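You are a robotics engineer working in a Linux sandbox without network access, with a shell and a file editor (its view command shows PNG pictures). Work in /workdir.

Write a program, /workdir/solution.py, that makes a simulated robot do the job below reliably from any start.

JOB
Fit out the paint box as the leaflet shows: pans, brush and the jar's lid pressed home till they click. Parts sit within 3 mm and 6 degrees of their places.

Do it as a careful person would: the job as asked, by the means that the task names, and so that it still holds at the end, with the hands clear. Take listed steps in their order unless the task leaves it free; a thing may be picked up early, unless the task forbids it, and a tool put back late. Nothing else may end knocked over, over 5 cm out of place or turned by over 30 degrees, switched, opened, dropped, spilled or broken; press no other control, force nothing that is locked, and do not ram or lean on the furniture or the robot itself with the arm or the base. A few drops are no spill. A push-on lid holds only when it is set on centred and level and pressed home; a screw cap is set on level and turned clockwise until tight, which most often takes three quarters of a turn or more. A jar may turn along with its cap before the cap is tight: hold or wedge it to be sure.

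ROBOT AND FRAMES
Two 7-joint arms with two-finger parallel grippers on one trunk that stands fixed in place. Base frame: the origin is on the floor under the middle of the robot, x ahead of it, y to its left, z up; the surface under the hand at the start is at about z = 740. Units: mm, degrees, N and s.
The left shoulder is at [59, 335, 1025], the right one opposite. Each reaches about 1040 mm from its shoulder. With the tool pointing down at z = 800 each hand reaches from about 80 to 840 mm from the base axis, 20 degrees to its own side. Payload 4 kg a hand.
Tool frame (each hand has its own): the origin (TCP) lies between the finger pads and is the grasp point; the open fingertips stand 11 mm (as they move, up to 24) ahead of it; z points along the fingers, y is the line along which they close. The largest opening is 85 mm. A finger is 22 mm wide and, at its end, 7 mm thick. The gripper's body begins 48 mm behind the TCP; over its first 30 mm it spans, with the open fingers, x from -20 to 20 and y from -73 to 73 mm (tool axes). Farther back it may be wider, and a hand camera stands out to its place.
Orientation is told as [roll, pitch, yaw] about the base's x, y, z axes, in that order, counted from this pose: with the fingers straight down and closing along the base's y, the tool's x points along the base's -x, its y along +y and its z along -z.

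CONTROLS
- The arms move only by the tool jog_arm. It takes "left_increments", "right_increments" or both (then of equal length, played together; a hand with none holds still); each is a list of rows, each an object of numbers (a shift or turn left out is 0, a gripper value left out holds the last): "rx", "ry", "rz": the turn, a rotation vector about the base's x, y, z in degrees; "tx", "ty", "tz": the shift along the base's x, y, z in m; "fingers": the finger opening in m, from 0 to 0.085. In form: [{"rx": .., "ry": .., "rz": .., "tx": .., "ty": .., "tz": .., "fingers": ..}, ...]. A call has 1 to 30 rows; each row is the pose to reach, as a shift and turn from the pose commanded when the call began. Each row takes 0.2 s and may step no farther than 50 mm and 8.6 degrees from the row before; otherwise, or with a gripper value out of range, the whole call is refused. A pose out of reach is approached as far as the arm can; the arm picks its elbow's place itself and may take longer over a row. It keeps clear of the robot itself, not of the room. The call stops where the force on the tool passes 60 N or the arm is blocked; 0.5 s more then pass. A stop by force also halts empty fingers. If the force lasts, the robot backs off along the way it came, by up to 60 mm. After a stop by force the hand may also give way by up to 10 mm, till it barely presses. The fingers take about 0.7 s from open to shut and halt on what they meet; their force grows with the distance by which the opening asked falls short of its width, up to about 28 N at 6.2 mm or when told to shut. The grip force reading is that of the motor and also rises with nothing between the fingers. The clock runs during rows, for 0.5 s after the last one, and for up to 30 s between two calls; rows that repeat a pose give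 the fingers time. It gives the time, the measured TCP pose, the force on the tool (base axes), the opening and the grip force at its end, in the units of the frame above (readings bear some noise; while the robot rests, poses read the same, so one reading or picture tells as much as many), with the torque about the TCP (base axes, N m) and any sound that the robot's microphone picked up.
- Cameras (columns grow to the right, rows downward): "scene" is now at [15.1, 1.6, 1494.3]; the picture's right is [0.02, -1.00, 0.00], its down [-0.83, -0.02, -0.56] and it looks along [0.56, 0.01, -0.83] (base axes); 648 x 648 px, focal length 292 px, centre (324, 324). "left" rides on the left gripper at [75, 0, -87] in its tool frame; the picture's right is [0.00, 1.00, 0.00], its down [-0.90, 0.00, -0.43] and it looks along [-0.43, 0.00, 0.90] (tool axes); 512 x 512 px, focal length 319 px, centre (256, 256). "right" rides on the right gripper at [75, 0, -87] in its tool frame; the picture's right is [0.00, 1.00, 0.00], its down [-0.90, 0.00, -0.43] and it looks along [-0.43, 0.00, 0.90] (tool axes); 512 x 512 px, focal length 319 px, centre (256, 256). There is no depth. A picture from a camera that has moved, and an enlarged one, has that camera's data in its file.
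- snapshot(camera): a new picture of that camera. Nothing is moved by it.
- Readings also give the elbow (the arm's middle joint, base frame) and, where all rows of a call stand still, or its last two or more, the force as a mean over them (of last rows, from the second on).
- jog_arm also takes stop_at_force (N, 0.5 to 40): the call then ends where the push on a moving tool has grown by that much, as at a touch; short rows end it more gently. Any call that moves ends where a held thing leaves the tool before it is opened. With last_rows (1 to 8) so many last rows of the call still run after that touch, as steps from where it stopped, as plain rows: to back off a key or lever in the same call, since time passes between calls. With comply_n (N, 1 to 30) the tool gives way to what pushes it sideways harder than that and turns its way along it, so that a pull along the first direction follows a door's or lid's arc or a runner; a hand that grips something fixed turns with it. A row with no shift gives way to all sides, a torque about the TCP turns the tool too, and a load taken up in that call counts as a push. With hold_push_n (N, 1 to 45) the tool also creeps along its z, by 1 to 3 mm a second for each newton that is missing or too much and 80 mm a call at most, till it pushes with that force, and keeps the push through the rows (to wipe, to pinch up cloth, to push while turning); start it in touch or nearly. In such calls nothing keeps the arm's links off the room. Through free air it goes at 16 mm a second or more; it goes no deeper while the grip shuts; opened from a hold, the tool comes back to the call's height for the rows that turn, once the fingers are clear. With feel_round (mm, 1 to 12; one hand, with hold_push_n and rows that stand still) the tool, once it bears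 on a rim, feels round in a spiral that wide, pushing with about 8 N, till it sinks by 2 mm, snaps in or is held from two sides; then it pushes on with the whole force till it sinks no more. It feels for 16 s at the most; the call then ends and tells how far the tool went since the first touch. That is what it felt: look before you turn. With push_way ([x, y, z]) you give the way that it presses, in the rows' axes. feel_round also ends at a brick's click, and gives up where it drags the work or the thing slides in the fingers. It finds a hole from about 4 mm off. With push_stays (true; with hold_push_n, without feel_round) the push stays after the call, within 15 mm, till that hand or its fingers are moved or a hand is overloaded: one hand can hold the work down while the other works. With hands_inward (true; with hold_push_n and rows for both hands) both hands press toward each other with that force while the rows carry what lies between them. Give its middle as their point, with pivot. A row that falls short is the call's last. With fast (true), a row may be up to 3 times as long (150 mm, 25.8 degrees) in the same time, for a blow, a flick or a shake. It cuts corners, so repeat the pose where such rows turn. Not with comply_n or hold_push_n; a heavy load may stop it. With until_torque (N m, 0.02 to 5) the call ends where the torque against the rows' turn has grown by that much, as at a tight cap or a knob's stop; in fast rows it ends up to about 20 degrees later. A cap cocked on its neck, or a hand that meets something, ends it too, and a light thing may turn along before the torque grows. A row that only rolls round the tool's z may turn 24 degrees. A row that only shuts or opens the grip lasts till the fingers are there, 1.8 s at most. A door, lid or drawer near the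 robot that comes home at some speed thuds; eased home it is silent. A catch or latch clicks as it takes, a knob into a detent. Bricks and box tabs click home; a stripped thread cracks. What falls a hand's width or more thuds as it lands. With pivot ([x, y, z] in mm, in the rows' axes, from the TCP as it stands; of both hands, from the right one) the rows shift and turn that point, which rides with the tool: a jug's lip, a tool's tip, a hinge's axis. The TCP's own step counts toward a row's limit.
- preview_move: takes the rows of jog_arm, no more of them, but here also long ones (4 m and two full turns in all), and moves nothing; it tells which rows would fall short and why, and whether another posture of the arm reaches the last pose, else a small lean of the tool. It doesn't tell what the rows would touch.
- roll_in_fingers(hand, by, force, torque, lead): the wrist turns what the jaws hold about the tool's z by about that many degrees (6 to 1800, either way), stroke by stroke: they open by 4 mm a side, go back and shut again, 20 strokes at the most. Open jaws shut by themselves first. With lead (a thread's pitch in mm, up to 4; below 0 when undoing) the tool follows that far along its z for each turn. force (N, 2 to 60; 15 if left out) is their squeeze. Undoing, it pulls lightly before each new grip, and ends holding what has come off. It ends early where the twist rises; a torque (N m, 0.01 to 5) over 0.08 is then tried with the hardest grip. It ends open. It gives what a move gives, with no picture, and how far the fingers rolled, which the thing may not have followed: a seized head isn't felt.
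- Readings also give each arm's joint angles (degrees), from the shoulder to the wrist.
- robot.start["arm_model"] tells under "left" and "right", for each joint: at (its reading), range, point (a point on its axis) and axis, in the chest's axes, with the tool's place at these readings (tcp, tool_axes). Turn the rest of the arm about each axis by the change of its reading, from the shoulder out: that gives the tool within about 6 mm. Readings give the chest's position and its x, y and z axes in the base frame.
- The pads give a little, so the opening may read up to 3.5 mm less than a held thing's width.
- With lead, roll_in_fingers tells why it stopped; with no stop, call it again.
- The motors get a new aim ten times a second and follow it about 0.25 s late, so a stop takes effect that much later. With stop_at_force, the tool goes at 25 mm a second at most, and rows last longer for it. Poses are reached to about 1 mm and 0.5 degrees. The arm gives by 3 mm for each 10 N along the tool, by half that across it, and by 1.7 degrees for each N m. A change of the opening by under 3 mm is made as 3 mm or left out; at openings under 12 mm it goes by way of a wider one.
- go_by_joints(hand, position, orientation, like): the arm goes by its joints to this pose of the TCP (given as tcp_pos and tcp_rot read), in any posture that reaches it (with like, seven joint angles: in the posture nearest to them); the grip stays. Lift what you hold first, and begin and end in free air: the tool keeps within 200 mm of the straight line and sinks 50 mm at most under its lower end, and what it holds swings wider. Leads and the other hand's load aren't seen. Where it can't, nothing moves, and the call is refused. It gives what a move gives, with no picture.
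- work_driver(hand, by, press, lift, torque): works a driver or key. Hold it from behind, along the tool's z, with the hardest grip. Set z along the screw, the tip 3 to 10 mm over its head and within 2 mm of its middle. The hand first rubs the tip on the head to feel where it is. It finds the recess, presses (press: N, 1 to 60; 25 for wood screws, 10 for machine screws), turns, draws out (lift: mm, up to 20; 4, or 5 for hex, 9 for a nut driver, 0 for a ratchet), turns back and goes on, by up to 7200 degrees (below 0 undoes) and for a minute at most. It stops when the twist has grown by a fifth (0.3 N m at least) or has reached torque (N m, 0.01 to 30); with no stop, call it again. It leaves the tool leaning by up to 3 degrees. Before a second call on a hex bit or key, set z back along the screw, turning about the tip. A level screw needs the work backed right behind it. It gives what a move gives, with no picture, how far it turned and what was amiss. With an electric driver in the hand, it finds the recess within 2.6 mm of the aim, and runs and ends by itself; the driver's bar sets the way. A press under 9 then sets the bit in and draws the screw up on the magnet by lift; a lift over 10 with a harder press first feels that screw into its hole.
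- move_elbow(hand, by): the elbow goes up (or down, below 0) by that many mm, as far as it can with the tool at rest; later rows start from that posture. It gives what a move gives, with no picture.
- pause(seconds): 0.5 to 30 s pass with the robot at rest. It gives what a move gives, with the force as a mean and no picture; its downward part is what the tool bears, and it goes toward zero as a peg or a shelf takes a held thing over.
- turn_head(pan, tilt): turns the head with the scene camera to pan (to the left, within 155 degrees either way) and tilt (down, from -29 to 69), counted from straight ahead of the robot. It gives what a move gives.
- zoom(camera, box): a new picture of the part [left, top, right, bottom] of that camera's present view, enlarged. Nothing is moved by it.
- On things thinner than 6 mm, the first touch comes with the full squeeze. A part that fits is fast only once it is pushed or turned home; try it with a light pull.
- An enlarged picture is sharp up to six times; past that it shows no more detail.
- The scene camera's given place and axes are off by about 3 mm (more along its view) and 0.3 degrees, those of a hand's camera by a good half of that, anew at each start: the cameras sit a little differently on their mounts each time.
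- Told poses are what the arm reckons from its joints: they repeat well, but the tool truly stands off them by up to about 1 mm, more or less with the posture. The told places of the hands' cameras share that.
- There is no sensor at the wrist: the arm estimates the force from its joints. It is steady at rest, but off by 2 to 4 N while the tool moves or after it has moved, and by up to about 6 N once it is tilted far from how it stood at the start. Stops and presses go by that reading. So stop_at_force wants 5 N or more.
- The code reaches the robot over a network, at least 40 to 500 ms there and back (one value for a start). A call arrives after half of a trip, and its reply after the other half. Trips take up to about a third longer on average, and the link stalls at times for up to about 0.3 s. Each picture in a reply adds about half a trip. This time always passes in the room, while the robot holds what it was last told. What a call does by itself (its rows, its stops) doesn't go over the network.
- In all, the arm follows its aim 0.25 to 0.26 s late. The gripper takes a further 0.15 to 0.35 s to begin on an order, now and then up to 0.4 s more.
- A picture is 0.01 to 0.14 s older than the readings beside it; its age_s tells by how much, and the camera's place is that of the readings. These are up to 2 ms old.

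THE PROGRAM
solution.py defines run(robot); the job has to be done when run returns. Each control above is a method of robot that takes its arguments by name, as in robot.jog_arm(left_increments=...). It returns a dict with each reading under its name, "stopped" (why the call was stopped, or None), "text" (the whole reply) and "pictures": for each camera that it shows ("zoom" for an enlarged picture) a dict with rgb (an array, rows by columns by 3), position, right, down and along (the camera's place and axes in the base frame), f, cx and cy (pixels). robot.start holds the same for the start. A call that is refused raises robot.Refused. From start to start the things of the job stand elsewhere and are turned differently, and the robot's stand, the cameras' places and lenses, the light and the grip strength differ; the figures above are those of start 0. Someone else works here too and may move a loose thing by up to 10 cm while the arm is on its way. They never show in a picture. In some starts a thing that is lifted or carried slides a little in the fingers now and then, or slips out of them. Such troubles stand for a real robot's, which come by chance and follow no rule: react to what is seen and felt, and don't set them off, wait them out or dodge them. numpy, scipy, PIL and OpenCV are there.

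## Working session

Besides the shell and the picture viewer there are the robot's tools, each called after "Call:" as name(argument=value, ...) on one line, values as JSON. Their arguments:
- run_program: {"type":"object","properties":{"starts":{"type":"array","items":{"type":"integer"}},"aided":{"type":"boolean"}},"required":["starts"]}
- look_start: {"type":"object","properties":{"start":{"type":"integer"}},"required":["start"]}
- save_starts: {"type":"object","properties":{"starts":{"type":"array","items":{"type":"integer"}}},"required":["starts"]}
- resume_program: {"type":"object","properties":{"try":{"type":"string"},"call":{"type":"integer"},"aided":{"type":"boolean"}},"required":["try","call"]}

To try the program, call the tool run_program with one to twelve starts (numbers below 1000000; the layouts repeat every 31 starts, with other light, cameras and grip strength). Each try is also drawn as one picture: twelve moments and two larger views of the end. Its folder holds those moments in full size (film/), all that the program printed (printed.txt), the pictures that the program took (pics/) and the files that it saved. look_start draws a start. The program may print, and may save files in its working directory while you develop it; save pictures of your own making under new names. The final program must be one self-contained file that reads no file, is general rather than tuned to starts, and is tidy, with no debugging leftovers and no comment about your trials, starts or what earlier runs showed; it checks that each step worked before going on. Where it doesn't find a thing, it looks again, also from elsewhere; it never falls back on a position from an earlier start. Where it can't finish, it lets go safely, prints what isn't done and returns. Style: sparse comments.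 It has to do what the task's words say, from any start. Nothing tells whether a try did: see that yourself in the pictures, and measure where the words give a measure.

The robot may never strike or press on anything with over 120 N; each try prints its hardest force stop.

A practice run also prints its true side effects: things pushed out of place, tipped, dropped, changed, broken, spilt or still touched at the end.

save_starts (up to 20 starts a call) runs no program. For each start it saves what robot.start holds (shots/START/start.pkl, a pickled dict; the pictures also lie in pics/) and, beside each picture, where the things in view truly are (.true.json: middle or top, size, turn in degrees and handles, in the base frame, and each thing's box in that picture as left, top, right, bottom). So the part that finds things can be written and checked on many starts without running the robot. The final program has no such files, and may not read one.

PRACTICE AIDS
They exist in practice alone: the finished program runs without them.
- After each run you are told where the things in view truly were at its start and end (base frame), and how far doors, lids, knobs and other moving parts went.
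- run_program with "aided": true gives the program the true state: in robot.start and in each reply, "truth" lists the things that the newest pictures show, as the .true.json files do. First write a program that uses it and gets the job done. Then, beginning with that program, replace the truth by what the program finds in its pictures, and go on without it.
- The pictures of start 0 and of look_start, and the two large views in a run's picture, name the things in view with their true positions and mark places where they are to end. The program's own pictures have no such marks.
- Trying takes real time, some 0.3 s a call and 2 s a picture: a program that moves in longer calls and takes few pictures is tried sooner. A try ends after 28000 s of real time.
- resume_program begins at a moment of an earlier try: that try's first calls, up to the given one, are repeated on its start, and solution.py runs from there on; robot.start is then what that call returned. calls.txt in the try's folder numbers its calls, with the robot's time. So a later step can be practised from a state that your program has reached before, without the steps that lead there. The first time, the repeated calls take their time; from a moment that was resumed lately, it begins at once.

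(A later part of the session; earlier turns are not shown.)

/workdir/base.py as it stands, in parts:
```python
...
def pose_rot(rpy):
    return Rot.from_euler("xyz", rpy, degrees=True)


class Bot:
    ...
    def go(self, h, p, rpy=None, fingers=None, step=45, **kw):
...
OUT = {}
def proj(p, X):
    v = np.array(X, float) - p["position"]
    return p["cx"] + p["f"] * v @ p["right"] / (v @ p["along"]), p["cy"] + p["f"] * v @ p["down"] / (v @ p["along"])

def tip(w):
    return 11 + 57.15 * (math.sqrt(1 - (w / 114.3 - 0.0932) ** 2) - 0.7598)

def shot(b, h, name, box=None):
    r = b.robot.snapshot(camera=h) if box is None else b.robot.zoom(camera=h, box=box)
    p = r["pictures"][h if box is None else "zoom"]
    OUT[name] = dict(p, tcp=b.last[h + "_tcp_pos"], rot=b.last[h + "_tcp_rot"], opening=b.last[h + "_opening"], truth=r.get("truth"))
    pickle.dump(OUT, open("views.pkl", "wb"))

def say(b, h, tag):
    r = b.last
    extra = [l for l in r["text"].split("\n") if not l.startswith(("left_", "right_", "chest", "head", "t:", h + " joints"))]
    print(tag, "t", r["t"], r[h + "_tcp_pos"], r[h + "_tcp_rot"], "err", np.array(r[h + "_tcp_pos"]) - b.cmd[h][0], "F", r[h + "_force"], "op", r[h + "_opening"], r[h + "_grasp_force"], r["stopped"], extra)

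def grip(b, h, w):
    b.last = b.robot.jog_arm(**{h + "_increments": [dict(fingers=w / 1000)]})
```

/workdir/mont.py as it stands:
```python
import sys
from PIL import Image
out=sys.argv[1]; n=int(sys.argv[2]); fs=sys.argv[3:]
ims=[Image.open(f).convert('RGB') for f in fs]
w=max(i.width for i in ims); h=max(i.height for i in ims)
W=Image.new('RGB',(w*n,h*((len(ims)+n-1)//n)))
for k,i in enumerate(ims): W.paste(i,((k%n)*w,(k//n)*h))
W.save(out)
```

```bash
cd /workdir; head -14 runs/006_start0/printed.txt; cat > dump.py <<'E'
import sys,pickle,numpy as np
from PIL import Image
V=pickle.load(open(sys.argv[1]+'/views.pkl','rb'))
print(list(V))
for k,p in V.items():
    im=p['rgb'].astype(float); im=np.clip(im/np.percentile(im,99.5),0,1)**0.8*255
    Image.fromarray(im.astype('uint8')).save(f'v/g_{k}.png')
E
python3 dump.py runs/006_start0; python3 mont.py v/a.png 2 v/g_{pre,downz}.png
```

```text
over board t 3.2 [520.1, 99.8, 800.0] [0.2, -0.1, 90.0] err [ 0.1 -0.2  0. ] F [-0.1, -0.1, -0.1] op 85.2 0.1 None []
w85 t 5.5 [519.8, 99.7, 762.4] [0.1, -0.1, 89.9] err [-0.2  -0.3   0.41] F [0.3, 0.2, -1.1] op 85.2 0.1 None []
touch 757.0 t 8.4 [520.2, 99.7, 756.9] [0.0, -0.1, 89.9] err [0. 0. 0.] F [-0.8, 0.9, 1.1] op 85.2 0.1 stopped in row 10 (left hand): the force on the tool changed by as much as was asked; the commanded pose now lies on the row's line, as far along as the tool got ["stopped in row 10 (left hand): the force on the tool changed by as much as was asked; the commanded pose now lies on the row's line, as far along as the tool got"]
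w55 t 12.4 [520.2, 99.7, 771.5] [0.1, 0.0, 89.8] err [ 0.2  -0.3   0.25] F [0.0, -0.4, 0.0] op 55.2 0.0 None []
touch 766.3 t 15.3 [520.0, 100.2, 766.2] [0.1, 0.0, 89.8] err [0. 0. 0.] F [-1.2, -0.1, 0.6] op 55.2 0.2 stopped in row 10 (left hand): the force on the tool changed by as much as was asked; the commanded pose now lies on the row's line, as far along as the tool got ["stopped in row 10 (left hand): the force on the tool changed by as much as was asked; the commanded pose now lies on the row's line, as far along as the tool got"]
w45 t 19.3 [520.0, 99.4, 773.2] [0.1, 0.0, 89.8] err [ 0.   -0.6   0.11] F [0.0, 0.9, -1.0] op 45.3 0.1 None []
touch 768.1 t 22.0 [519.7, 99.6, 767.7] [0.1, 0.0, 89.8] err [0. 0. 0.] F [-0.2, 0.8, 1.7] op 45.3 0.0 stopped in row 9 (left hand): the force on the tool changed by as much as was asked; the commanded pose now lies on the row's line, as far along as the tool got ["stopped in row 9 (left hand): the force on the tool changed by as much as was asked; the commanded pose now lies on the row's line, as far along as the tool got"]
w28 t 26.1 [519.7, 99.8, 775.1] [0.1, 0.0, 89.8] err [-0.3  -0.2   0.03] F [1.4, -0.2, -1.0] op 28.5 0.0 None []
touch 770.1 t 28.8 [520.4, 99.9, 769.7] [0.0, 0.0, 89.9] err [0. 0. 0.] F [1.7, 0.4, 1.4] op 28.5 0.1 stopped in row 9 (left hand): the force on the tool changed by as much as was asked; the commanded pose now lies on the row's line, as far along as the tool got ["stopped in row 9 (left hand): the force on the tool changed by as much as was asked; the commanded pose now lies on the row's line, as far along as the tool got"]
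w0 t 32.6 [519.8, 99.9, 775.2] [0.0, 0.0, 89.8] err [-0.2  -0.1  -0.28] F [-0.5, -0.7, -0.9] op 0.0 20.5 None []
touch 770.5 t 35.5 [520.2, 100.8, 770.1] [0.0, 0.0, 89.9] err [0. 0. 0.] F [-0.3, -0.5, 1.2] op 0.0 17.6 stopped in row 10 (left hand): the force on the tool changed by as much as was asked; the commanded pose now lies on the row's line, as far along as the tool got ["stopped in row 10 (left hand): the force on the tool changed by as much as was asked; the commanded pose now lies on the row's line, as far along as the tool got"]
pre t 38.4 [625.1, 124.6, 819.8] [0.1, 0.1, 93.0] err [-0.9 -0.4 -0.2] F [-0.8, -0.7, -0.5] op 60.5 0.1 None []
down t 40.9 [626.2, 123.8, 778.5] [-0.4, 0.0, 93.0] err [ 0.2  -1.2   2.41] F [-0.6, -0.4, 4.3] op 60.8 1.5 None []
grip t 43.3 [625.7, 124.9, 775.9] [0.1, 0.1, 92.9] err [-0.3  -0.1  -0.19] F [0.6, 0.0, -0.3] op 0.0 21.5 None []
['pre', 'prez', 'downz', 'gripz', 'liftz', 'hover', 'hoverz', 'inz', 'feelz', 'upz', 'end']
```

View /workdir/v/a.png

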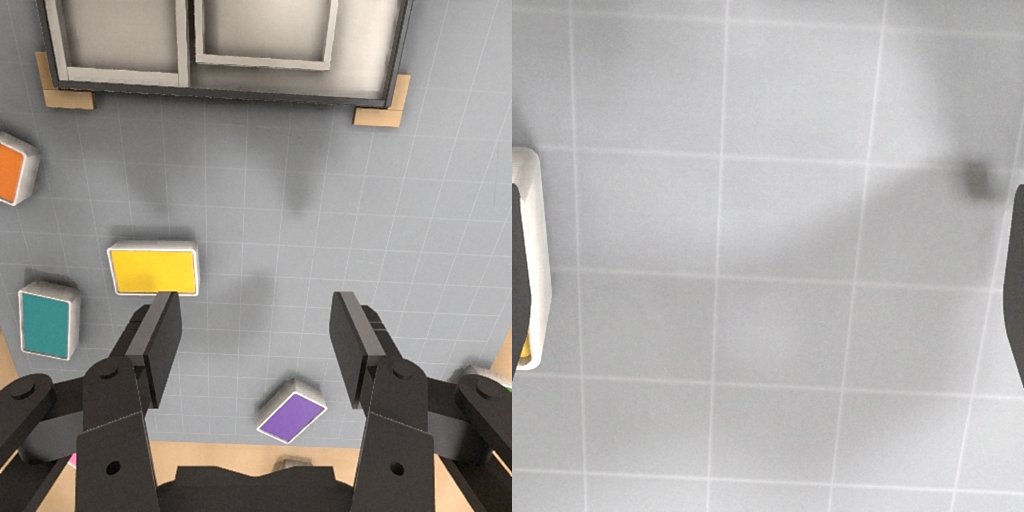

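```bash
cd /workdir; cat >> base.py <<'E'

def sync(b, h):
    b.cmd[h] = (np.array(b.last[h + "_tcp_pos"], float), pose_rot(b.last[h + "_tcp_rot"]))

def near(name, key, P):
    t = min([t for t in OUT[key]["truth"] if t["name"] == name], key=lambda t: np.linalg.norm(np.array(t["centre"]) - P))
    return np.array(t["centre"]), t["yaw"]
E
sed -i 's/r\["stopped"\], extra)/str(r["stopped"])[:20], [e[:150] for e in extra if not e.startswith("stopped")])/' base.py
cat base.py > solution.py; cat >> solution.py <<'E'

def run(robot):
    b = Bot(robot); h = "left"
    B = np.array([643, -90, 746.])
    for i, (P, yaw, off) in enumerate([([626, 125, 753.], 93, [0, 0, 0]), ([595, 241, 753], 149, [0, 1.5, 0])]):
        P = np.array(P)
        b.go(h, P + [0, 0, 100], [0, 0, yaw], fingers=60)
        b.go(h, P + [0, 0, 67], [0, 0, yaw], fingers=60); say(b, h, "pre")
        shot(b, h, f"pre{i}")
        P, y = near("paint pan", f"pre{i}", P); yaw = y % 180; P[2] += 7
        b.go(h, P + [0, 0, 60], [0, 0, yaw]); 
        shot(b, h, f"prez{i}", [192, 190, 320, 318])
        b.go(h, P + [0, 0, tip(45) - 6]); say(b, h, "down")
        shot(b, h, f"downz{i}", [176, 234, 336, 394])
        grip(b, h, 0); say(b, h, "grip")
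        shot(b, h, f"gripz{i}", [176, 234, 336, 394])
        b.go(h, P + [0, 0, 50]); say(b, h, "lift")
        shot(b, h, f"liftz{i}", [176, 234, 336, 394])
        C = B + [42.1, 114.8 - 32.8 * i, 18] + off
        zc = tip(45) - 6
        b.go(h, C + [0, 0, 30 + zc], [0, 0, 90]); say(b, h, "over")
        b.go(h, C + [0, 0, 10 + zc]); say(b, h, "hover")
        shot(b, h, f"hover{i}"); shot(b, h, f"hoverz{i}", [128, 138, 384, 394])
        b.go(h, C + [0, 0, -4 + zc], step=1, stop_at_force=6); say(b, h, f"in {C[2] + zc:.1f}")
        shot(b, h, f"inz{i}", [128, 138, 384, 394])
        b.last = robot.jog_arm(left_increments=[{}] * 5, hold_push_n=20, feel_round=3); say(b, h, "feel")
        shot(b, h, f"feelz{i}", [128, 138, 384, 394])
        grip(b, h, 55); say(b, h, "open")
        sync(b, h)
        b.go(h, C + [0, 0, 40], [0, 0, 90]); say(b, h, "up")
        shot(b, h, f"upz{i}", [128, 138, 384, 394])
        grip(b, h, 14)
        b.go(h, C + [0, 0, tip(14) + 5]); say(b, h, "above")
        b.go(h, C + [0, 0, tip(14) - 14], step=1.5, stop_at_force=30); say(b, h, f"press {C[2] + tip(14):.1f}")
        b.go(h, C + [0, 0, 70], [0, 0, 90], fingers=60); say(b, h, "up")
        shot(b, h, f"end{i}")
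E
```

```text
(no output)
```

Call:
run_program(starts=[0], aided=true)

```text
start 0: the program ran to its end; ended at 90 s after 54 calls; force stops 0; side effects: none; picture: runs/007_start0/film.png
truly, at the start (base frame, mm): mixing dish middle [732.0, -421.0, 754.0], turned 19.0 degrees; water jar middle [647.0, -308.0, 765.0], turned -80.0 degrees; paint pan middle [626.0, 125.0, 753.0], turned -87.0 degrees; paint pan middle [756.0, 78.0, 753.0], turned 64.0 degrees; paint pan middle [583.0, 338.0, 747.0], turned 168.0 degrees; paint pan middle [744.0, 299.0, 751.0], turned -164.0 degrees; paint pan middle [595.0, 241.0, 753.0], turned 149.0 degrees; paint pan middle [514.0, -48.0, 753.0], turned -75.0 degrees; paint pan middle [744.0, 172.0, 753.0], turned -12.0 degrees; paint pan middle [473.0, 222.0, 753.0], turned -16.0 degrees; jar lid middle [587.0, -427.0, 752.0], turned 31.0 degrees; travel brush middle [537.0, -350.0, 758.0], turned -90.0 degrees; paint parts board middle [623.0, -90.0, 749.0], turned -90.0 degrees; paint box middle [643.0, -90.0, 753.0], turned -90.0 degrees; teal stitched napkin middle [586.0, 502.0, 741.0], its own corners [[718.0, 381.0, 741.0], [709.0, 625.0, 742.0], [462.0, 618.0, 741.0], [471.0, 374.0, 743.0]], 100% lying open
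truly, at the end (base frame, mm): mixing dish middle [732.0, -421.0, 754.0], turned 19.0 degrees; water jar middle [647.0, -308.0, 765.0], turned -80.0 degrees; paint pan middle [684.0, 26.0, 757.0], turned -90.0 degrees; paint pan middle [756.0, 78.0, 753.0], turned 64.0 degrees; paint pan middle [583.0, 338.0, 747.0], turned 168.0 degrees; paint pan middle [744.0, 299.0, 751.0], turned -164.0 degrees; paint pan middle [684.0, -7.0, 757.0], turned 90.0 degrees; paint pan middle [514.0, -48.0, 753.0], turned -75.0 degrees; paint pan middle [744.0, 172.0, 753.0], turned -12.0 degrees; paint pan middle [473.0, 222.0, 753.0], turned -16.0 degrees; jar lid middle [587.0, -427.0, 752.0], turned 31.0 degrees; travel brush middle [537.0, -350.0, 758.0], turned -90.0 degrees; paint box middle [643.0, -90.0, 753.0], turned -90.0 degrees; paint parts board middle [623.0, -90.0, 749.0], turned -90.0 degrees; paint box leaflet middle [893.0, -90.0, 873.0], turned -90.0 degrees
F [0.8, 0.1, -0.9] op 45.0 28.0 None []
in 780.1 t 22.6 [685.2, 25.1, 782.7] [-0.1, -0.1, 89.9] err [0. 0. 0.] F [-0.1, 1.4, -0.2] op 45.0 27.5 stopped in row 12 (l []
feel t 32.5 [683.6, 25.6, 781.4] [-0.6, 0.4, 90.2] err [-1.6  0.5 -1.3] F [1.5, -0.6, -0.1] op 45.0 27.0 stopped in row 5 (le ['the left tool went since the first touch: [-1.4, 0.7, -1.2]', 'heard: snap']
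open t 34.7 [683.5, 25.6, 781.2] [-0.6, 0.4, 90.1] err [-1.7  0.5 -1.5] F [-0.1, 0.0, -0.3] op 54.9 0.1 None []
up t 35.8 [685.7, 25.0, 803.2] [0.0, -0.1, 90.2] err [ 0.6  0.2 -0.8] F [1.2, 0.2, -1.4] op 54.9 0.0 None []
above t 39.4 [685.9, 24.8, 793.9] [0.0, -0.1, 90.2] err [0.8 0.  0.2] F [-0.2, 0.2, -1.0] op 13.6 0.1 None []
press 788.7 t 42.9 [686.5, 24.6, 788.2] [-0.2, 0.0, 90.3] err [ 1.4 -0.2 13.5] F [-4.7, 3.7, 18.3] op 14.3 1.3 None []
up t 44.8 [685.7, 24.6, 833.8] [-0.2, 0.3, 89.9] err [ 0.6 -0.2 -0.2] F [0.3, -0.5, -0.4] op 60.1 0.1 None []
pre t 49.2 [596.2, 240.4, 819.7] [-0.3, 0.1, 148.9] err [ 1.2 -0.6 -0.3] F [-0.3, 0.9, 1.2] op 60.1 0.0 None []
down t 53.0 [595.1, 240.9, 776.2] [-0.3, 0.1, 148.9] err [ 0.1  -0.1   0.11] F [0.1, -0.1, -0.1] op 60.1 0.1 None []
grip t 55.8 [595.1, 240.8, 776.3] [-0.3, 0.2, 148.9] err [ 0.1  -0.2   0.21] F [0.4, 0.2, 0.1] op 45.3 27.4 None []
lift t 57.6 [595.0, 240.9, 810.3] [-0.3, 0.2, 148.9] err [ 0.  -0.1  0.3] F [-0.3, 0.7, -0.8] op 45.3 27.7 None []
over t 61.2 [686.4, -6.7, 810.2] [-0.1, 0.1, 90.1] err [ 1.3  -0.2   0.11] F [0.5, 0.4, -0.4] op 45.3 27.5 None []
hover t 62.5 [685.7, -6.1, 789.6] [-0.1, 0.0, 90.1] err [ 0.6   0.4  -0.49] F [0.5, -0.3, -0.1] op 45.3 27.8 None []
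in 780.1 t 66.9 [685.1, -7.0, 783.6] [-0.1, 0.1, 90.1] err [0. 0. 0.] F [0.4, -0.3, -0.2] op 45.3 27.4 stopped in row 10 (l []
feel t 76.7 [683.9, -6.8, 779.7] [0.1, 0.0, 89.6] err [-1.2  0.2 -3.9] F [0.0, -0.1, 1.3] op 45.3 27.8 stopped in row 5 (le ['the left tool went since the first touch: [-1.3, 0.1, -4.0]']
open t 79.0 [683.8, -6.9, 779.7] [0.1, 0.0, 89.6] err [-1.3  0.1 -3.9] F [0.4, -0.2, -0.2] op 54.9 0.1 None []
up t 80.1 [685.0, -6.9, 803.4] [0.2, -0.1, 90.1] err [-0.1 -0.4 -0.6] F [1.3, -0.3, -0.5] op 54.9 0.1 None []
above t 83.7 [685.6, -6.9, 793.2] [0.2, -0.1, 90.1] err [ 0.5 -0.4 -0.5] F [-1.3, 0.3, 0.2] op 14.3 0.1 None []
press 788.7 t 87.2 [686.8, -7.6, 788.2] [0.0, 0.1, 90.1] err [ 1.7 -1.1 13.5] F [-5.1, 2.9, 17.5] op 14.9 1.5 None []
up t 89.1 [685.5, -6.8, 833.7] [0.1, 0.0, 90.1] err [ 0.4 -0.3 -0.3] F [0.4, -0.9, -1.1] op 60.5 0.1 None []
```

```bash
cd /workdir; head -9 runs/007_start0/printed.txt;  python3 dump.py runs/007_start0; python3 mont.py v/a.png 3 v/g_{prez0,liftz0,hover1,hoverz1,upz0,upz1}.png
```

```text
pre t 4.6 [626.0, 124.9, 820.4] [0.1, 0.1, 92.9] err [ 0.  -0.1  0.4] F [0.1, -0.2, -0.5] op 60.5 0.1 None []
down t 9.0 [627.2, 125.4, 777.4] [0.0, 0.1, 92.9] err [1.2  0.4  1.31] F [0.2, 0.3, 0.0] op 60.5 0.0 None []
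grip t 11.9 [627.2, 125.2, 777.6] [0.1, 0.2, 92.9] err [1.2  0.2  1.51] F [0.6, 0.7, 2.4] op 45.0 27.6 None []
lift t 13.7 [626.2, 124.8, 810.3] [0.1, 0.2, 93.0] err [ 0.2 -0.2  0.3] F [0.9, -0.2, -2.0] op 45.0 27.5 None []
over t 16.0 [685.2, 23.9, 810.2] [0.0, -0.3, 89.9] err [ 0.1  -0.9   0.11] F [-0.3, 0.1, -1.3] op 45.0 27.8 None []
hover t 17.9 [684.9, 24.7, 790.1] [-0.1, -0.1, 90.0] err [-0.2  -0.1   0.01] F [0.8, 0.1, -0.9] op 45.0 28.0 None []
in 780.1 t 22.6 [685.2, 25.1, 782.7] [-0.1, -0.1, 89.9] err [0. 0. 0.] F [-0.1, 1.4, -0.2] op 45.0 27.5 stopped in row 12 (l []
feel t 32.5 [683.6, 25.6, 781.4] [-0.6, 0.4, 90.2] err [-1.6  0.5 -1.3] F [1.5, -0.6, -0.1] op 45.0 27.0 stopped in row 5 (le ['the left tool went since the first touch: [-1.4, 0.7, -1.2]', 'heard: snap']
open t 34.7 [683.5, 25.6, 781.2] [-0.6, 0.4, 90.1] err [-1.7  0.5 -1.5] F [-0.1, 0.0, -0.3] op 54.9 0.1 None []
['pre0', 'prez0', 'downz0', 'gripz0', 'liftz0', 'hover0', 'hoverz0', 'inz0', 'feelz0', 'upz0', 'end0', 'pre1', 'prez1', 'downz1', 'gripz1', 'liftz1', 'hover1', 'hoverz1', 'inz1', 'feelz1', 'upz1', 'end1']
```

View /workdir/v/a.png

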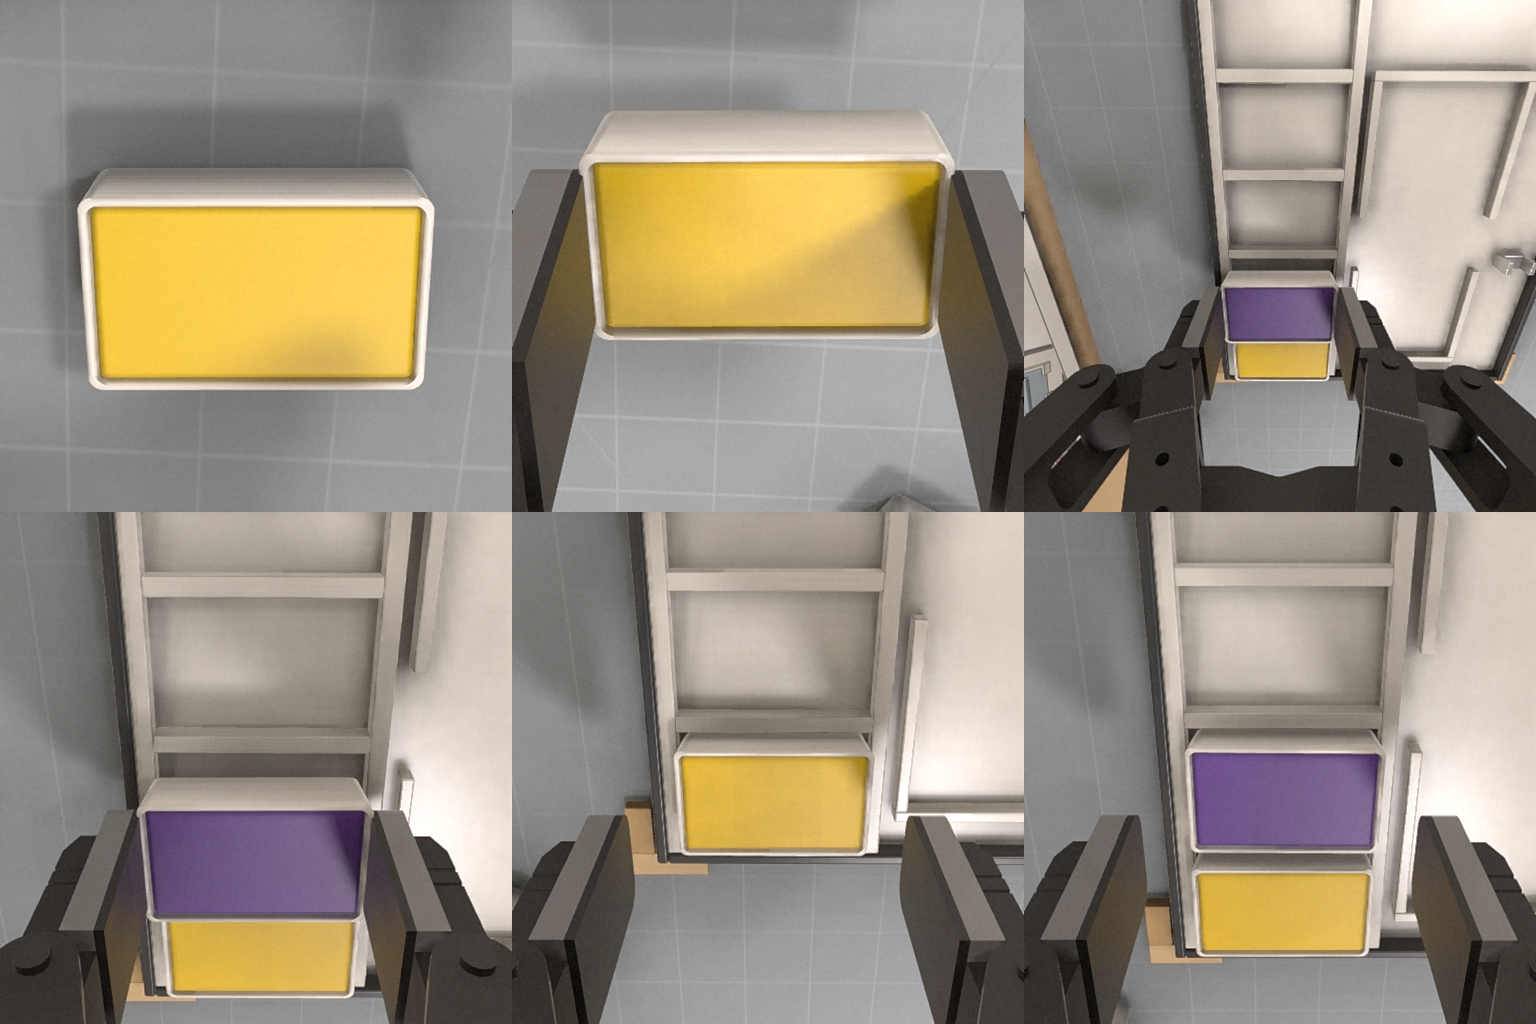

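```bash
cd /workdir; sed -n 36,46p runs/007_start0/calls.txt; cat base.py > solution.py; cat >> solution.py <<'E'

def run(robot):
    b = Bot(robot); h = "left"
    p = b.cmd[h][0].copy()
    print(p)
    b.go(h, [684.0, -7, 788]); say(b, h, "a")
    for z in list(np.arange(785, 777, -1.)) + [776, 775, 774, 772, 770, 774, 778, 780, 781, 782, 783, 784, 785, 787]:
        b.go(h, [684.0, -7, z]); say(b, h, f"z{z}")
    shot(b, h, "z", [128, 138, 384, 394])
E
```

```text
36 56.2 s zoom
37 57.6 s jog_arm
38 58.1 s zoom
39 61.2 s jog_arm
40 62.5 s jog_arm
41 62.9 s snapshot
42 63.6 s zoom
43 66.9 s jog_arm
44 67.3 s zoom
45 76.7 s jog_arm
46 77.2 s zoom
```

Call:
resume_program(try="runs/007_start0", call=40, aided=true)

```text
start 0: the program ran to its end; ended at 91 s after 24 calls; force stops 0; side effects: pb purple is still touched; picture: runs/008_start0/film.png
truly, at the start (base frame, mm): mixing dish middle [732.0, -421.0, 754.0], turned 19.0 degrees; water jar middle [647.0, -308.0, 765.0], turned -80.0 degrees; paint pan middle [626.0, 125.0, 753.0], turned -87.0 degrees; paint pan middle [756.0, 78.0, 753.0], turned 64.0 degrees; paint pan middle [583.0, 338.0, 747.0], turned 168.0 degrees; paint pan middle [744.0, 299.0, 751.0], turned -164.0 degrees; paint pan middle [595.0, 241.0, 753.0], turned 149.0 degrees; paint pan middle [514.0, -48.0, 753.0], turned -75.0 degrees; paint pan middle [744.0, 172.0, 753.0], turned -12.0 degrees; paint pan middle [473.0, 222.0, 753.0], turned -16.0 degrees; jar lid middle [587.0, -427.0, 752.0], turned 31.0 degrees; travel brush middle [537.0, -350.0, 758.0], turned -90.0 degrees; paint parts board middle [623.0, -90.0, 749.0], turned -90.0 degrees; paint box middle [643.0, -90.0, 753.0], turned -90.0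 degrees; teal stitched napkin middle [586.0, 502.0, 741.0], its own corners [[718.0, 381.0, 741.0], [709.0, 625.0, 742.0], [462.0, 618.0, 741.0], [471.0, 374.0, 743.0]], 100% lying open
truly, at the end (base frame, mm): mixing dish middle [732.0, -421.0, 754.0], turned 19.0 degrees; water jar middle [647.0, -308.0, 765.0], turned -80.0 degrees; paint pan middle [684.0, 26.0, 757.0], turned -90.0 degrees; paint pan middle [756.0, 78.0, 753.0], turned 64.0 degrees; paint pan middle [583.0, 338.0, 747.0], turned 168.0 degrees; paint pan middle [744.0, 299.0, 751.0], turned -164.0 degrees; paint pan middle [684.0, -6.0, 764.0], turned 90.0 degrees; paint pan middle [514.0, -48.0, 753.0], turned -75.0 degrees; paint pan middle [744.0, 172.0, 753.0], turned -12.0 degrees; paint pan middle [473.0, 222.0, 753.0], turned -16.0 degrees; jar lid middle [587.0, -427.0, 752.0], turned 31.0 degrees; travel brush middle [537.0, -350.0, 758.0], turned -90.0 degrees; paint box middle [643.0, -89.0, 753.0], turned -90.0 degrees; paint parts board middle [623.0, -90.0, 749.0], turned -90.0 degrees; paint box leaflet middle [893.0, -90.0, 873.0], turned -90.0 degrees
-0.1  1. ] F [0.4, 0.1, 0.4] op 45.3 27.5 None []
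z785.0 t 65.5 [684.1, -7.2, 785.9] [-0.1, 0.1, 90.1] err [ 0.1 -0.2  0.9] F [-0.3, 0.2, 0.0] op 45.3 27.8 None []
z784.0 t 66.6 [683.9, -7.2, 785.4] [-0.1, 0.0, 90.1] err [-0.1 -0.2  1.4] F [-0.1, 0.2, -0.2] op 45.3 27.9 None []
z783.0 t 67.8 [684.1, -7.1, 784.4] [-0.1, 0.0, 90.1] err [ 0.1 -0.1  1.4] F [0.3, 0.8, -0.2] op 45.3 27.9 None []
z782.0 t 69.7 [683.9, -7.3, 782.6] [-0.2, 0.1, 90.0] err [-0.1 -0.3  0.6] F [2.0, -0.9, 0.3] op 45.3 27.5 None []
z781.0 t 70.8 [683.9, -6.7, 781.9] [-0.1, 0.1, 90.0] err [-0.1  0.3  0.9] F [0.6, -2.6, 0.9] op 45.3 27.8 None []
z780.0 t 72.0 [684.0, -6.9, 780.8] [-0.1, 0.1, 90.1] err [0.  0.1 0.8] F [1.3, -0.7, 0.2] op 45.3 26.8 None []
z779.0 t 73.1 [684.2, -6.6, 780.2] [-0.2, 0.1, 90.1] err [0.2 0.4 1.2] F [-0.2, -0.5, 2.1] op 45.3 27.4 None []
z778.0 t 74.2 [684.3, -6.6, 780.2] [-0.2, 0.1, 90.1] err [0.3 0.4 2.2] F [-0.7, -0.2, 4.1] op 45.3 27.7 None []
z776 t 75.4 [684.3, -6.6, 780.2] [-0.2, 0.1, 90.1] err [0.3 0.4 4.2] F [-1.6, 0.5, 6.6] op 45.3 27.5 None []
z775 t 76.5 [684.4, -6.7, 780.2] [-0.2, 0.1, 90.1] err [0.4 0.3 5.2] F [-2.3, 0.8, 7.9] op 45.3 27.4 None []
z774 t 77.7 [684.5, -6.7, 780.1] [-0.2, 0.1, 90.1] err [0.5 0.3 6.1] F [-2.7, 0.9, 9.0] op 45.3 28.1 None []
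z772 t 78.8 [684.5, -6.8, 780.1] [-0.2, 0.1, 90.1] err [0.5 0.2 8.1] F [-1.3, 1.0, 11.1] op 45.3 27.3 None []
z770 t 80.0 [684.6, -6.8, 780.1] [-0.2, 0.1, 90.1] err [ 0.6  0.2 10.1] F [-2.1, 1.5, 13.3] op 45.3 28.2 None []
z774 t 81.1 [684.7, -6.8, 780.1] [-0.2, 0.1, 90.1] err [0.7 0.2 6.1] F [-0.4, 0.3, 8.3] op 45.3 27.2 None []
z778 t 82.2 [684.6, -6.8, 780.2] [-0.2, 0.1, 90.1] err [0.6 0.2 2.2] F [1.4, -0.9, 3.4] op 45.3 27.7 None []
z780 t 83.4 [684.1, -6.7, 780.2] [-0.2, 0.1, 90.1] err [0.1 0.3 0.2] F [1.2, -0.2, 1.0] op 45.3 27.6 None []
z781 t 84.7 [684.2, -6.8, 780.9] [-0.1, 0.0, 90.1] err [ 0.2  0.2 -0.1] F [1.1, 0.1, -0.5] op 45.3 27.6 None []
z782 t 85.8 [684.3, -6.8, 782.3] [-0.1, 0.1, 90.1] err [0.3 0.2 0.3] F [-0.5, 0.2, -0.4] op 45.3 27.3 None []
z783 t 87.0 [683.9, -6.8, 782.9] [-0.1, 0.0, 90.1] err [-0.1  0.2 -0.1] F [-0.6, -0.3, -1.0] op 45.3 28.1 None []
z784 t 88.1 [684.4, -6.9, 784.1] [-0.1, 0.0, 90.1] err [0.4 0.1 0.1] F [0.2, -0.3, -1.5] op 45.3 28.2 None []
z785 t 89.3 [684.2, -6.7, 785.0] [-0.1, 0.0, 90.1] err [0.2 0.3 0. ] F [-0.4, -0.4, -1.1] op 45.3 27.8 None []
z787 t 90.4 [684.1, -6.8, 787.0] [-0.1, 0.0, 90.1] err [0.1 0.2 0. ] F [1.0, -0.2, -0.7] op 45.3 27.8 None []
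```

```bash
cd /workdir; sed -n 10,17p runs/007_start0/calls.txt; cat base.py > solution.py; cat >> solution.py <<'E'

def run(robot):
    b = Bot(robot); h = "left"
    for z in [789, 785, 784, 783, 782, 781, 780, 779, 778, 777, 776, 775, 774, 772, 770, 766, 762, 774, 781, 783, 785, 787, 790]:
        b.go(h, [683.8, 25.6, z]); r = b.last
        print(z, r["left_tcp_pos"], r["left_force"], r.get("heard"), r["stopped"], [k for k in r if k not in robot.start])
    print(r["truth"] if "truth" in r else None)
E
```

```text
10 13.7 s jog_arm
11 14.2 s zoom
12 16.0 s jog_arm
13 17.9 s jog_arm
14 18.4 s snapshot
15 19.0 s zoom
16 22.6 s jog_arm
17 23.0 s zoom
```

Call:
resume_program(try="runs/007_start0", call=13)

```text
start 0: the program ran to its end; ended at 44 s after 23 calls; force stops 0; side effects: pb yellow is still touched; picture: runs/009_start0/film.png
truly, at the start (base frame, mm): mixing dish middle [732.0, -421.0, 754.0], turned 19.0 degrees; water jar middle [647.0, -308.0, 765.0], turned -80.0 degrees; paint pan middle [626.0, 125.0, 753.0], turned -87.0 degrees; paint pan middle [756.0, 78.0, 753.0], turned 64.0 degrees; paint pan middle [583.0, 338.0, 747.0], turned 168.0 degrees; paint pan middle [744.0, 299.0, 751.0], turned -164.0 degrees; paint pan middle [595.0, 241.0, 753.0], turned 149.0 degrees; paint pan middle [514.0, -48.0, 753.0], turned -75.0 degrees; paint pan middle [744.0, 172.0, 753.0], turned -12.0 degrees; paint pan middle [473.0, 222.0, 753.0], turned -16.0 degrees; jar lid middle [587.0, -427.0, 752.0], turned 31.0 degrees; travel brush middle [537.0, -350.0, 758.0], turned -90.0 degrees; paint parts board middle [623.0, -90.0, 749.0], turned -90.0 degrees; paint box middle [643.0, -90.0, 753.0], turned -90.0 degrees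; teal stitched napkin middle [586.0, 502.0, 741.0], its own corners [[718.0, 381.0, 741.0], [709.0, 625.0, 742.0], [462.0, 618.0, 741.0], [471.0, 374.0, 743.0]], 100% lying open
truly, at the end (base frame, mm): mixing dish middle [732.0, -421.0, 754.0], turned 19.0 degrees; water jar middle [647.0, -308.0, 765.0], turned -80.0 degrees; paint pan middle [684.0, 26.0, 764.0], turned -90.0 degrees; paint pan middle [756.0, 78.0, 753.0], turned 64.0 degrees; paint pan middle [583.0, 338.0, 747.0], turned 168.0 degrees; paint pan middle [744.0, 299.0, 751.0], turned -164.0 degrees; paint pan middle [595.0, 241.0, 753.0], turned 149.0 degrees; paint pan middle [514.0, -48.0, 753.0], turned -75.0 degrees; paint pan middle [744.0, 172.0, 753.0], turned -12.0 degrees; paint pan middle [473.0, 222.0, 753.0], turned -16.0 degrees; jar lid middle [587.0, -427.0, 752.0], turned 31.0 degrees; travel brush middle [537.0, -350.0, 758.0], turned -90.0 degrees; paint box middle [642.0, -89.0, 757.0], turned -90.0 degrees; paint parts board middle [623.0, -90.0, 749.0], turned -90.0 degrees; paint box leaflet middle [893.0, -90.0, 873.0], turned -90.0 degrees
789 [684.9, 24.9, 789.1] [0.4, 0.4, -1.1] None None []
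785 [684.3, 25.2, 785.2] [0.6, -0.2, 0.2] None None []
784 [684.4, 25.4, 784.3] [1.0, 0.3, 0.4] None None []
783 [684.4, 25.2, 783.2] [0.8, -0.2, -0.3] None None []
782 [684.6, 25.1, 783.0] [0.6, -0.1, 0.2] None None []
781 [684.6, 25.1, 782.9] [-0.1, 0.1, 2.5] None None []
780 [684.8, 25.0, 782.9] [0.3, -0.1, 2.4] None None []
779 [685.1, 25.0, 782.8] [-0.4, 0.3, 4.1] None None []
778 [685.1, 25.0, 782.8] [0.3, 0.4, 4.7] None None []
777 [685.1, 24.9, 782.8] [-0.1, 0.5, 5.9] None None []
776 [685.2, 24.9, 782.7] [-0.7, 1.0, 7.2] None None []
775 [685.3, 24.9, 782.6] [-1.2, 1.2, 8.6] None None []
774 [685.1, 25.6, 781.5] [-1.7, 1.9, 10.1] snap None ['heard']
772 [685.2, 25.6, 781.5] [-1.6, 1.4, 12.1] None None []
770 [685.2, 25.5, 781.5] [-2.7, 2.1, 14.6] None None []
766 [685.3, 25.4, 781.4] [-4.9, 3.2, 19.9] None None []
762 [685.5, 25.3, 781.3] [-7.5, 4.3, 24.9] None None []
774 [685.6, 25.3, 781.3] [-1.1, 1.1, 9.6] None None []
781 [685.6, 25.3, 781.4] [3.5, -0.9, -0.3] None None []
783 [684.5, 25.4, 781.5] [2.3, 0.8, -2.7] None None []
785 [684.3, 25.1, 784.3] [1.3, 0.4, -3.7] None None []
787 [684.3, 25.7, 785.9] [0.7, 0.2, -3.9] None None []
790 [684.5, 25.4, 788.9] [0.8, -0.5, -4.0] None None []
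None
```

```bash
cd /workdir; cat base.py > solution.py; cat >> solution.py <<'E'

def keep(name, p, **kw):
    OUT[name] = dict(p, **kw)

def run(robot):
    b = Bot(robot)
    b.go("left", [420, 500, 950], [0, 0, 90]); say(b, "left", "park"); print(b.last["left_joint angles"], b.last["left_elbow"])
    b.go("right", [420, -500, 950], [0, 0, -90]); say(b, "right", "park"); print(b.last["right_joint angles"], b.last["right_elbow"])
    r = robot.turn_head(pan=0, tilt=48)
    r = robot.snapshot(camera="scene"); p = r["pictures"]["scene"]; T = r["truth"]
    keep("scene", p, truth=T)
    for name, X, w in (("sl", [630, 290, 750], 720), ("sr", [630, -290, 750], 720), ("leaf", [880, 0, 860], 700)):
        if name == "leaf":
            B = np.array([t["centre"] for t in T if t["name"] == "paint box"][0]); X = B + [220, 0, 90]; w = 560
        u, v = proj(p, X); s = w / 2 * p["f"] / ((np.array(X) - p["position"]) @ p["along"])
        r = robot.zoom(camera="scene", box=[int(u - s), int(v - s), int(u - s) + int(2 * s), int(v - s) + int(2 * s)])
        keep(name, r["pictures"]["zoom"], truth=T)
    def hand(h, name, X=None, w=128):
        if X is None:
            r = robot.snapshot(camera=h); p = r["pictures"][h]; hand.p = p
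        else:
            u, v = proj(hand.p, X); u = int(min(max(u - w / 2, 0), 512 - w)); v = int(min(max(v - w / 2, 0), 512 - w))
            r = robot.zoom(camera=h, box=[u, v, u + w, v + w]); p = r["pictures"]["zoom"]
        keep(name, p, truth=r["truth"], hand=h, tcp=b.last[h + "_tcp_pos"], rot=b.last[h + "_tcp_rot"])
        return r["truth"]
    def reachable(h, X):
        S = np.array([59, 335 if h == "left" else -335, 1025]); X = np.array(X, float)
        m = math.sqrt(715 ** 2 - (X[2] + 310 - 1025) ** 2); d = X[:2] - S[:2]; n = np.linalg.norm(d)
        if n > m: X[:2] = S[:2] + d * m / n
        return X
    for h, s in (("left", 1), ("right", -1)):
        for k, yaw in enumerate((20, 90, 170)):
            a = math.radians(yaw * s)
            b.go(h, reachable(h, B + [30 * math.cos(a), 50 * s + 30 * math.sin(a), 110]), [0, 0, yaw * s]); hand(h, f"box_{h}{k}")
            print(h, yaw, b.last[h + "_joint angles"], b.last[h + "_tcp_pos"], b.last[h + "_tcp_rot"])
        if h == "left":
            things = sorted([t for t in T if t["name"] == "paint pan"], key=lambda t: -t["tilt"])[:3]
        else:
            things = [t for t in T if t["name"] in ("water jar", "jar lid", "mixing dish", "travel brush")]
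        for k, t in enumerate(things):
            P = np.array(t["centre"]); yaw = t["yaw"] + (0 if h == "left" or t["name"] == "water jar" else 0)
            yaw = (yaw * s - 25) % 180 + 25
            b.go(h, b.cmd[h][0], [0, 0, 100 * s])
            b.go(h, reachable(h, P + [0, 0, 175]), [0, 0, yaw * s], fingers=85); tr = hand(h, f"hi_{h}{k}")
            c = [u for u in tr if u["name"] == t["name"]]
            if c: P = np.array(min(c, key=lambda u: np.linalg.norm(np.array(u["centre"]) - P))["centre"])
            b.go(h, reachable(h, P + [0, 0, 70]), fingers=62); hand(h, f"lo_{h}{k}")
            hand(h, f"zo_{h}{k}", P + [0, 0, 5], {"paint pan": 140, "mixing dish": 300, "travel brush": 400}.get(t["name"], 160))
            OUT[f"zo_{h}{k}"]["target"] = (t["name"], P)
        if h == "left":
            b.go(h, b.cmd[h][0] + [0, 0, 60], [0, 0, 100 * s])
            b.go("left", [420, 500, 950], [0, 0, 90], fingers=85)
    r = robot.preview_move(right_increments=[dict(tx=0.5), dict(tx=-0.1, rz=200), dict(tx=-0.1, rz=0)]); print({k: v for k, v in r.items()})
    r = robot.preview_move(right_increments=[dict(tx=-0.1)]); print({k: v for k, v in r.items()})
    pickle.dump(OUT, open("views.pkl", "wb"))
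E
```

```text
(no output)
```

Call:
run_program(starts=[4], aided=true)

```text
start 4: the program crashed; ended at 9 s after 6 calls; force stops 0; side effects: none; picture: runs/010_start4/film.png
truly, at the start (base frame, mm): mixing dish middle [728.0, -286.0, 754.0], turned -59.0 degrees; water jar middle [645.0, -150.0, 765.0], turned 19.0 degrees; paint pan middle [628.0, 261.0, 753.0], turned -96.0 degrees; paint pan middle [698.0, 262.0, 753.0], turned 18.0 degrees; paint pan middle [576.0, 312.0, 753.0], turned -116.0 degrees; paint pan middle [755.0, 401.0, 753.0], turned -115.0 degrees; paint pan middle [475.0, 306.0, 753.0], turned -135.0 degrees; paint pan middle [477.0, 381.0, 753.0], turned 23.0 degrees; paint pan middle [752.0, 288.0, 753.0], turned -157.0 degrees; paint pan middle [507.0, 99.0, 753.0], turned 170.0 degrees; jar lid middle [632.0, -309.0, 752.0], turned 63.0 degrees; travel brush middle [537.0, -200.0, 758.0], turned -90.0 degrees; paint parts board middle [623.0, 60.0, 749.0], turned -90.0 degrees; paint box middle [643.0, 60.0, 753.0], turned -90.0 degrees; paint box leaflet middle [901.0, 21.0, 873.0], turned -90.0 degrees
truly, at the end (base frame, mm): mixing dish middle [728.0, -286.0, 754.0], turned -59.0 degrees; water jar middle [645.0, -150.0, 765.0], turned 19.0 degrees; paint pan middle [628.0, 261.0, 753.0], turned -96.0 degrees; paint pan middle [698.0, 262.0, 753.0], turned 18.0 degrees; paint pan middle [576.0, 312.0, 753.0], turned -116.0 degrees; paint pan middle [755.0, 401.0, 753.0], turned -115.0 degrees; paint pan middle [475.0, 306.0, 753.0], turned -135.0 degrees; paint pan middle [477.0, 381.0, 753.0], turned 23.0 degrees; paint pan middle [752.0, 288.0, 753.0], turned -157.0 degrees; paint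 pan middle [507.0, 99.0, 753.0], turned 170.0 degrees; jar lid middle [632.0, -309.0, 752.0], turned 63.0 degrees; travel brush middle [537.0, -200.0, 758.0], turned -90.0 degrees; teal stitched napkin middle [586.0, 652.0, 741.0], its own corners [[718.0, 531.0, 741.0], [709.0, 775.0, 742.0], [462.0, 768.0, 741.0], [471.0, 524.0, 743.0]], 100% lying open
park t 3.1 [420.3, 500.6, 950.1] [0.2, 0.0, 90.1] err [0.3 0.6 0.1] F [0.2, -1.1, -2.5] op 85.1 0.1 None []
[-43.9, 20.3, -24.6, 102.7, 9.8, 59.2, 105.5] [159.0, 433.9, 1420.1]
park t 6.6 [419.8, -500.3, 949.7] [0.1, 0.2, -90.0] err [-0.2 -0.3 -0.3] F [1.9, 0.7, -1.3] op 85.1 0.1 None []
[-37.4, 19.0, -15.3, 103.3, 5.6, 58.4, 109.9] [164.0, -417.0, 1423.1]
Traceback (most recent call last):
  File "solution.py", line 98, in run
    B = np.array([t["centre"] for t in T if t["name"] == "paint box"][0]); X = B + [220, 0, 90]; w = 560
                 ~~~~~~~~~~~~~~~~~~~~~~~~~~~~~~~~~~~~~~~~~~~~~~~~~~~~^^^
IndexError: list index out of range
```

```bash
cd /workdir; python3 dump.py runs/010_start4; python3 mont.py v/a.png 2 v/g_{scene,leaf,sl,sr}.png; head -12 runs/010_start4/printed.txt
```

```text
park t 3.1 [420.3, 500.6, 950.1] [0.2, 0.0, 90.1] err [0.3 0.6 0.1] F [0.2, -1.1, -2.5] op 85.1 0.1 None []
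[-43.9, 20.3, -24.6, 102.7, 9.8, 59.2, 105.5] [159.0, 433.9, 1420.1]
park t 6.6 [419.8, -500.3, 949.7] [0.1, 0.2, -90.0] err [-0.2 -0.3 -0.3] F [1.9, 0.7, -1.3] op 85.1 0.1 None []
[-37.4, 19.0, -15.3, 103.3, 5.6, 58.4, 109.9] [164.0, -417.0, 1423.1]
Traceback (most recent call last):
  File "solution.py", line 98, in run
    B = np.array([t["centre"] for t in T if t["name"] == "paint box"][0]); X = B + [220, 0, 90]; w = 560
  File "/workdir/dump.py", line 3, in <module>
    V=pickle.load(open(sys.argv[1]+'/views.pkl','rb'))
                  ~~~~^^^^^^^^^^^^^^^^^^^^^^^^^^^^^^^
FileNotFoundError: [Errno 2] No such file or directory: 'runs/010_start4/views.pkl'
Traceback (most recent call last):
  File "/workdir/mont.py", line 4, in <module>
    ims=[Image.open(f).convert('RGB') for f in fs]
         ~~~~~~~~~~^^^
FileNotFoundError: [Errno 2] No such file or directory: 'v/g_scene.png'
```

View /workdir/v/a.png

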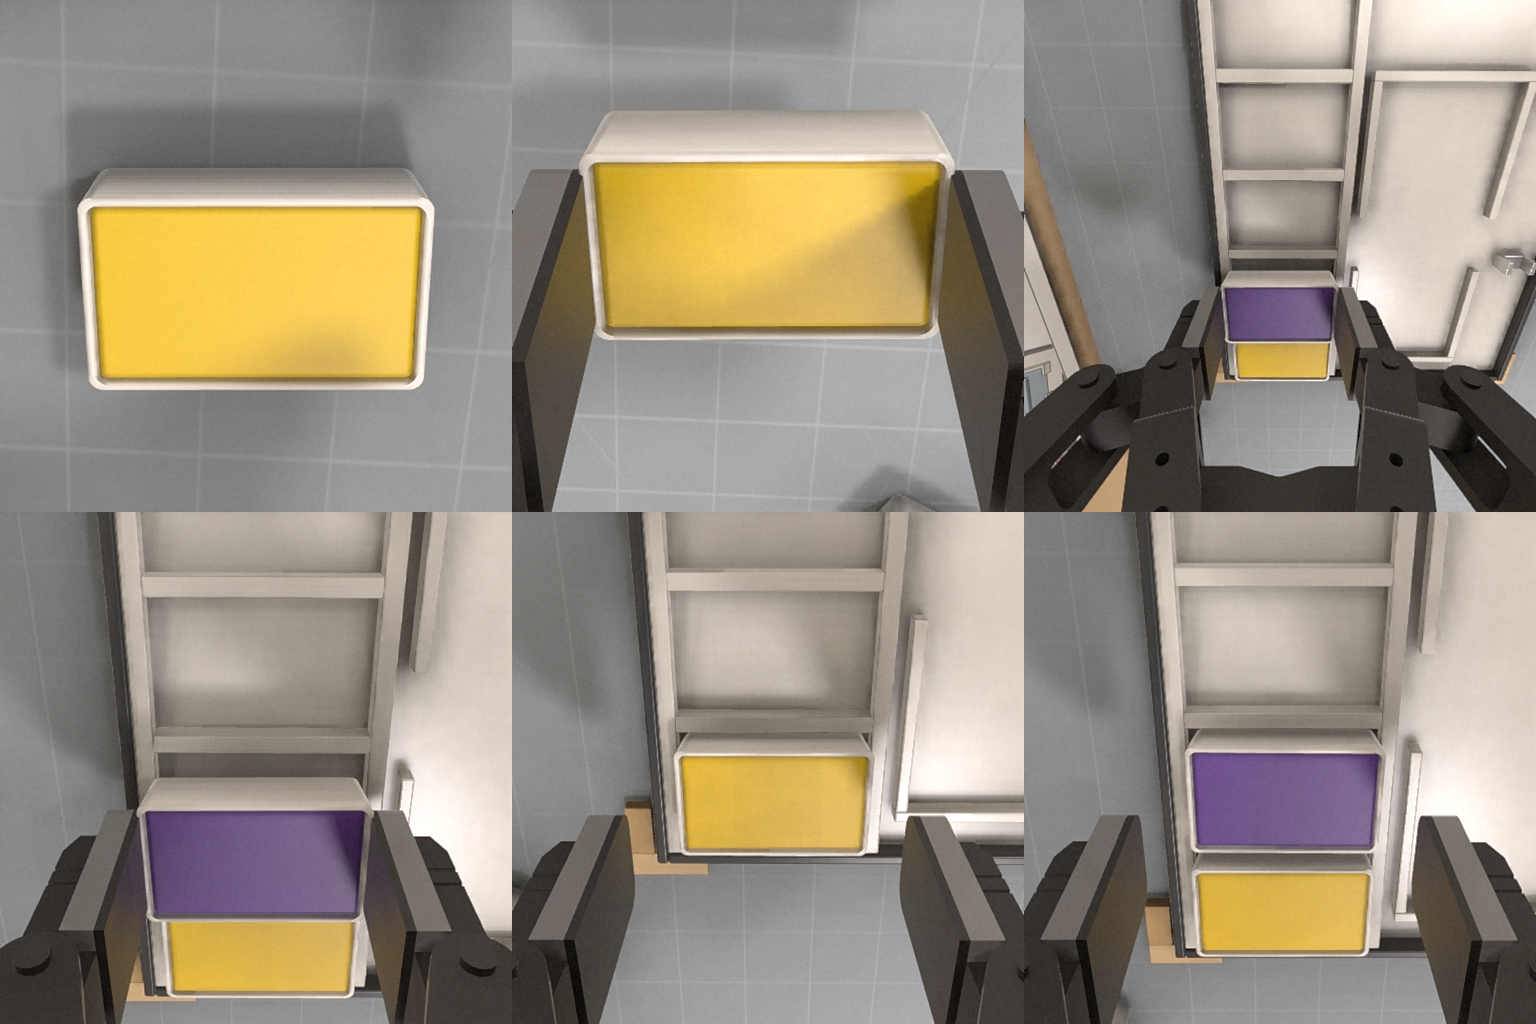

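```bash
cd /workdir; python3 - <<'E'
s=open('solution.py').read()
s=s.replace('''T = r["truth"]
''','''T = r["truth"]
    T = T + [t for t in robot.start["truth"] if not any(u["name"] == t["name"] and np.linalg.norm(np.subtract(u["centre"], t["centre"])) < 5 for u in T)]
''',1)
open('solution.py','w').write(s)
E
cp solution.py collect.py
```

```text
(no output)
```

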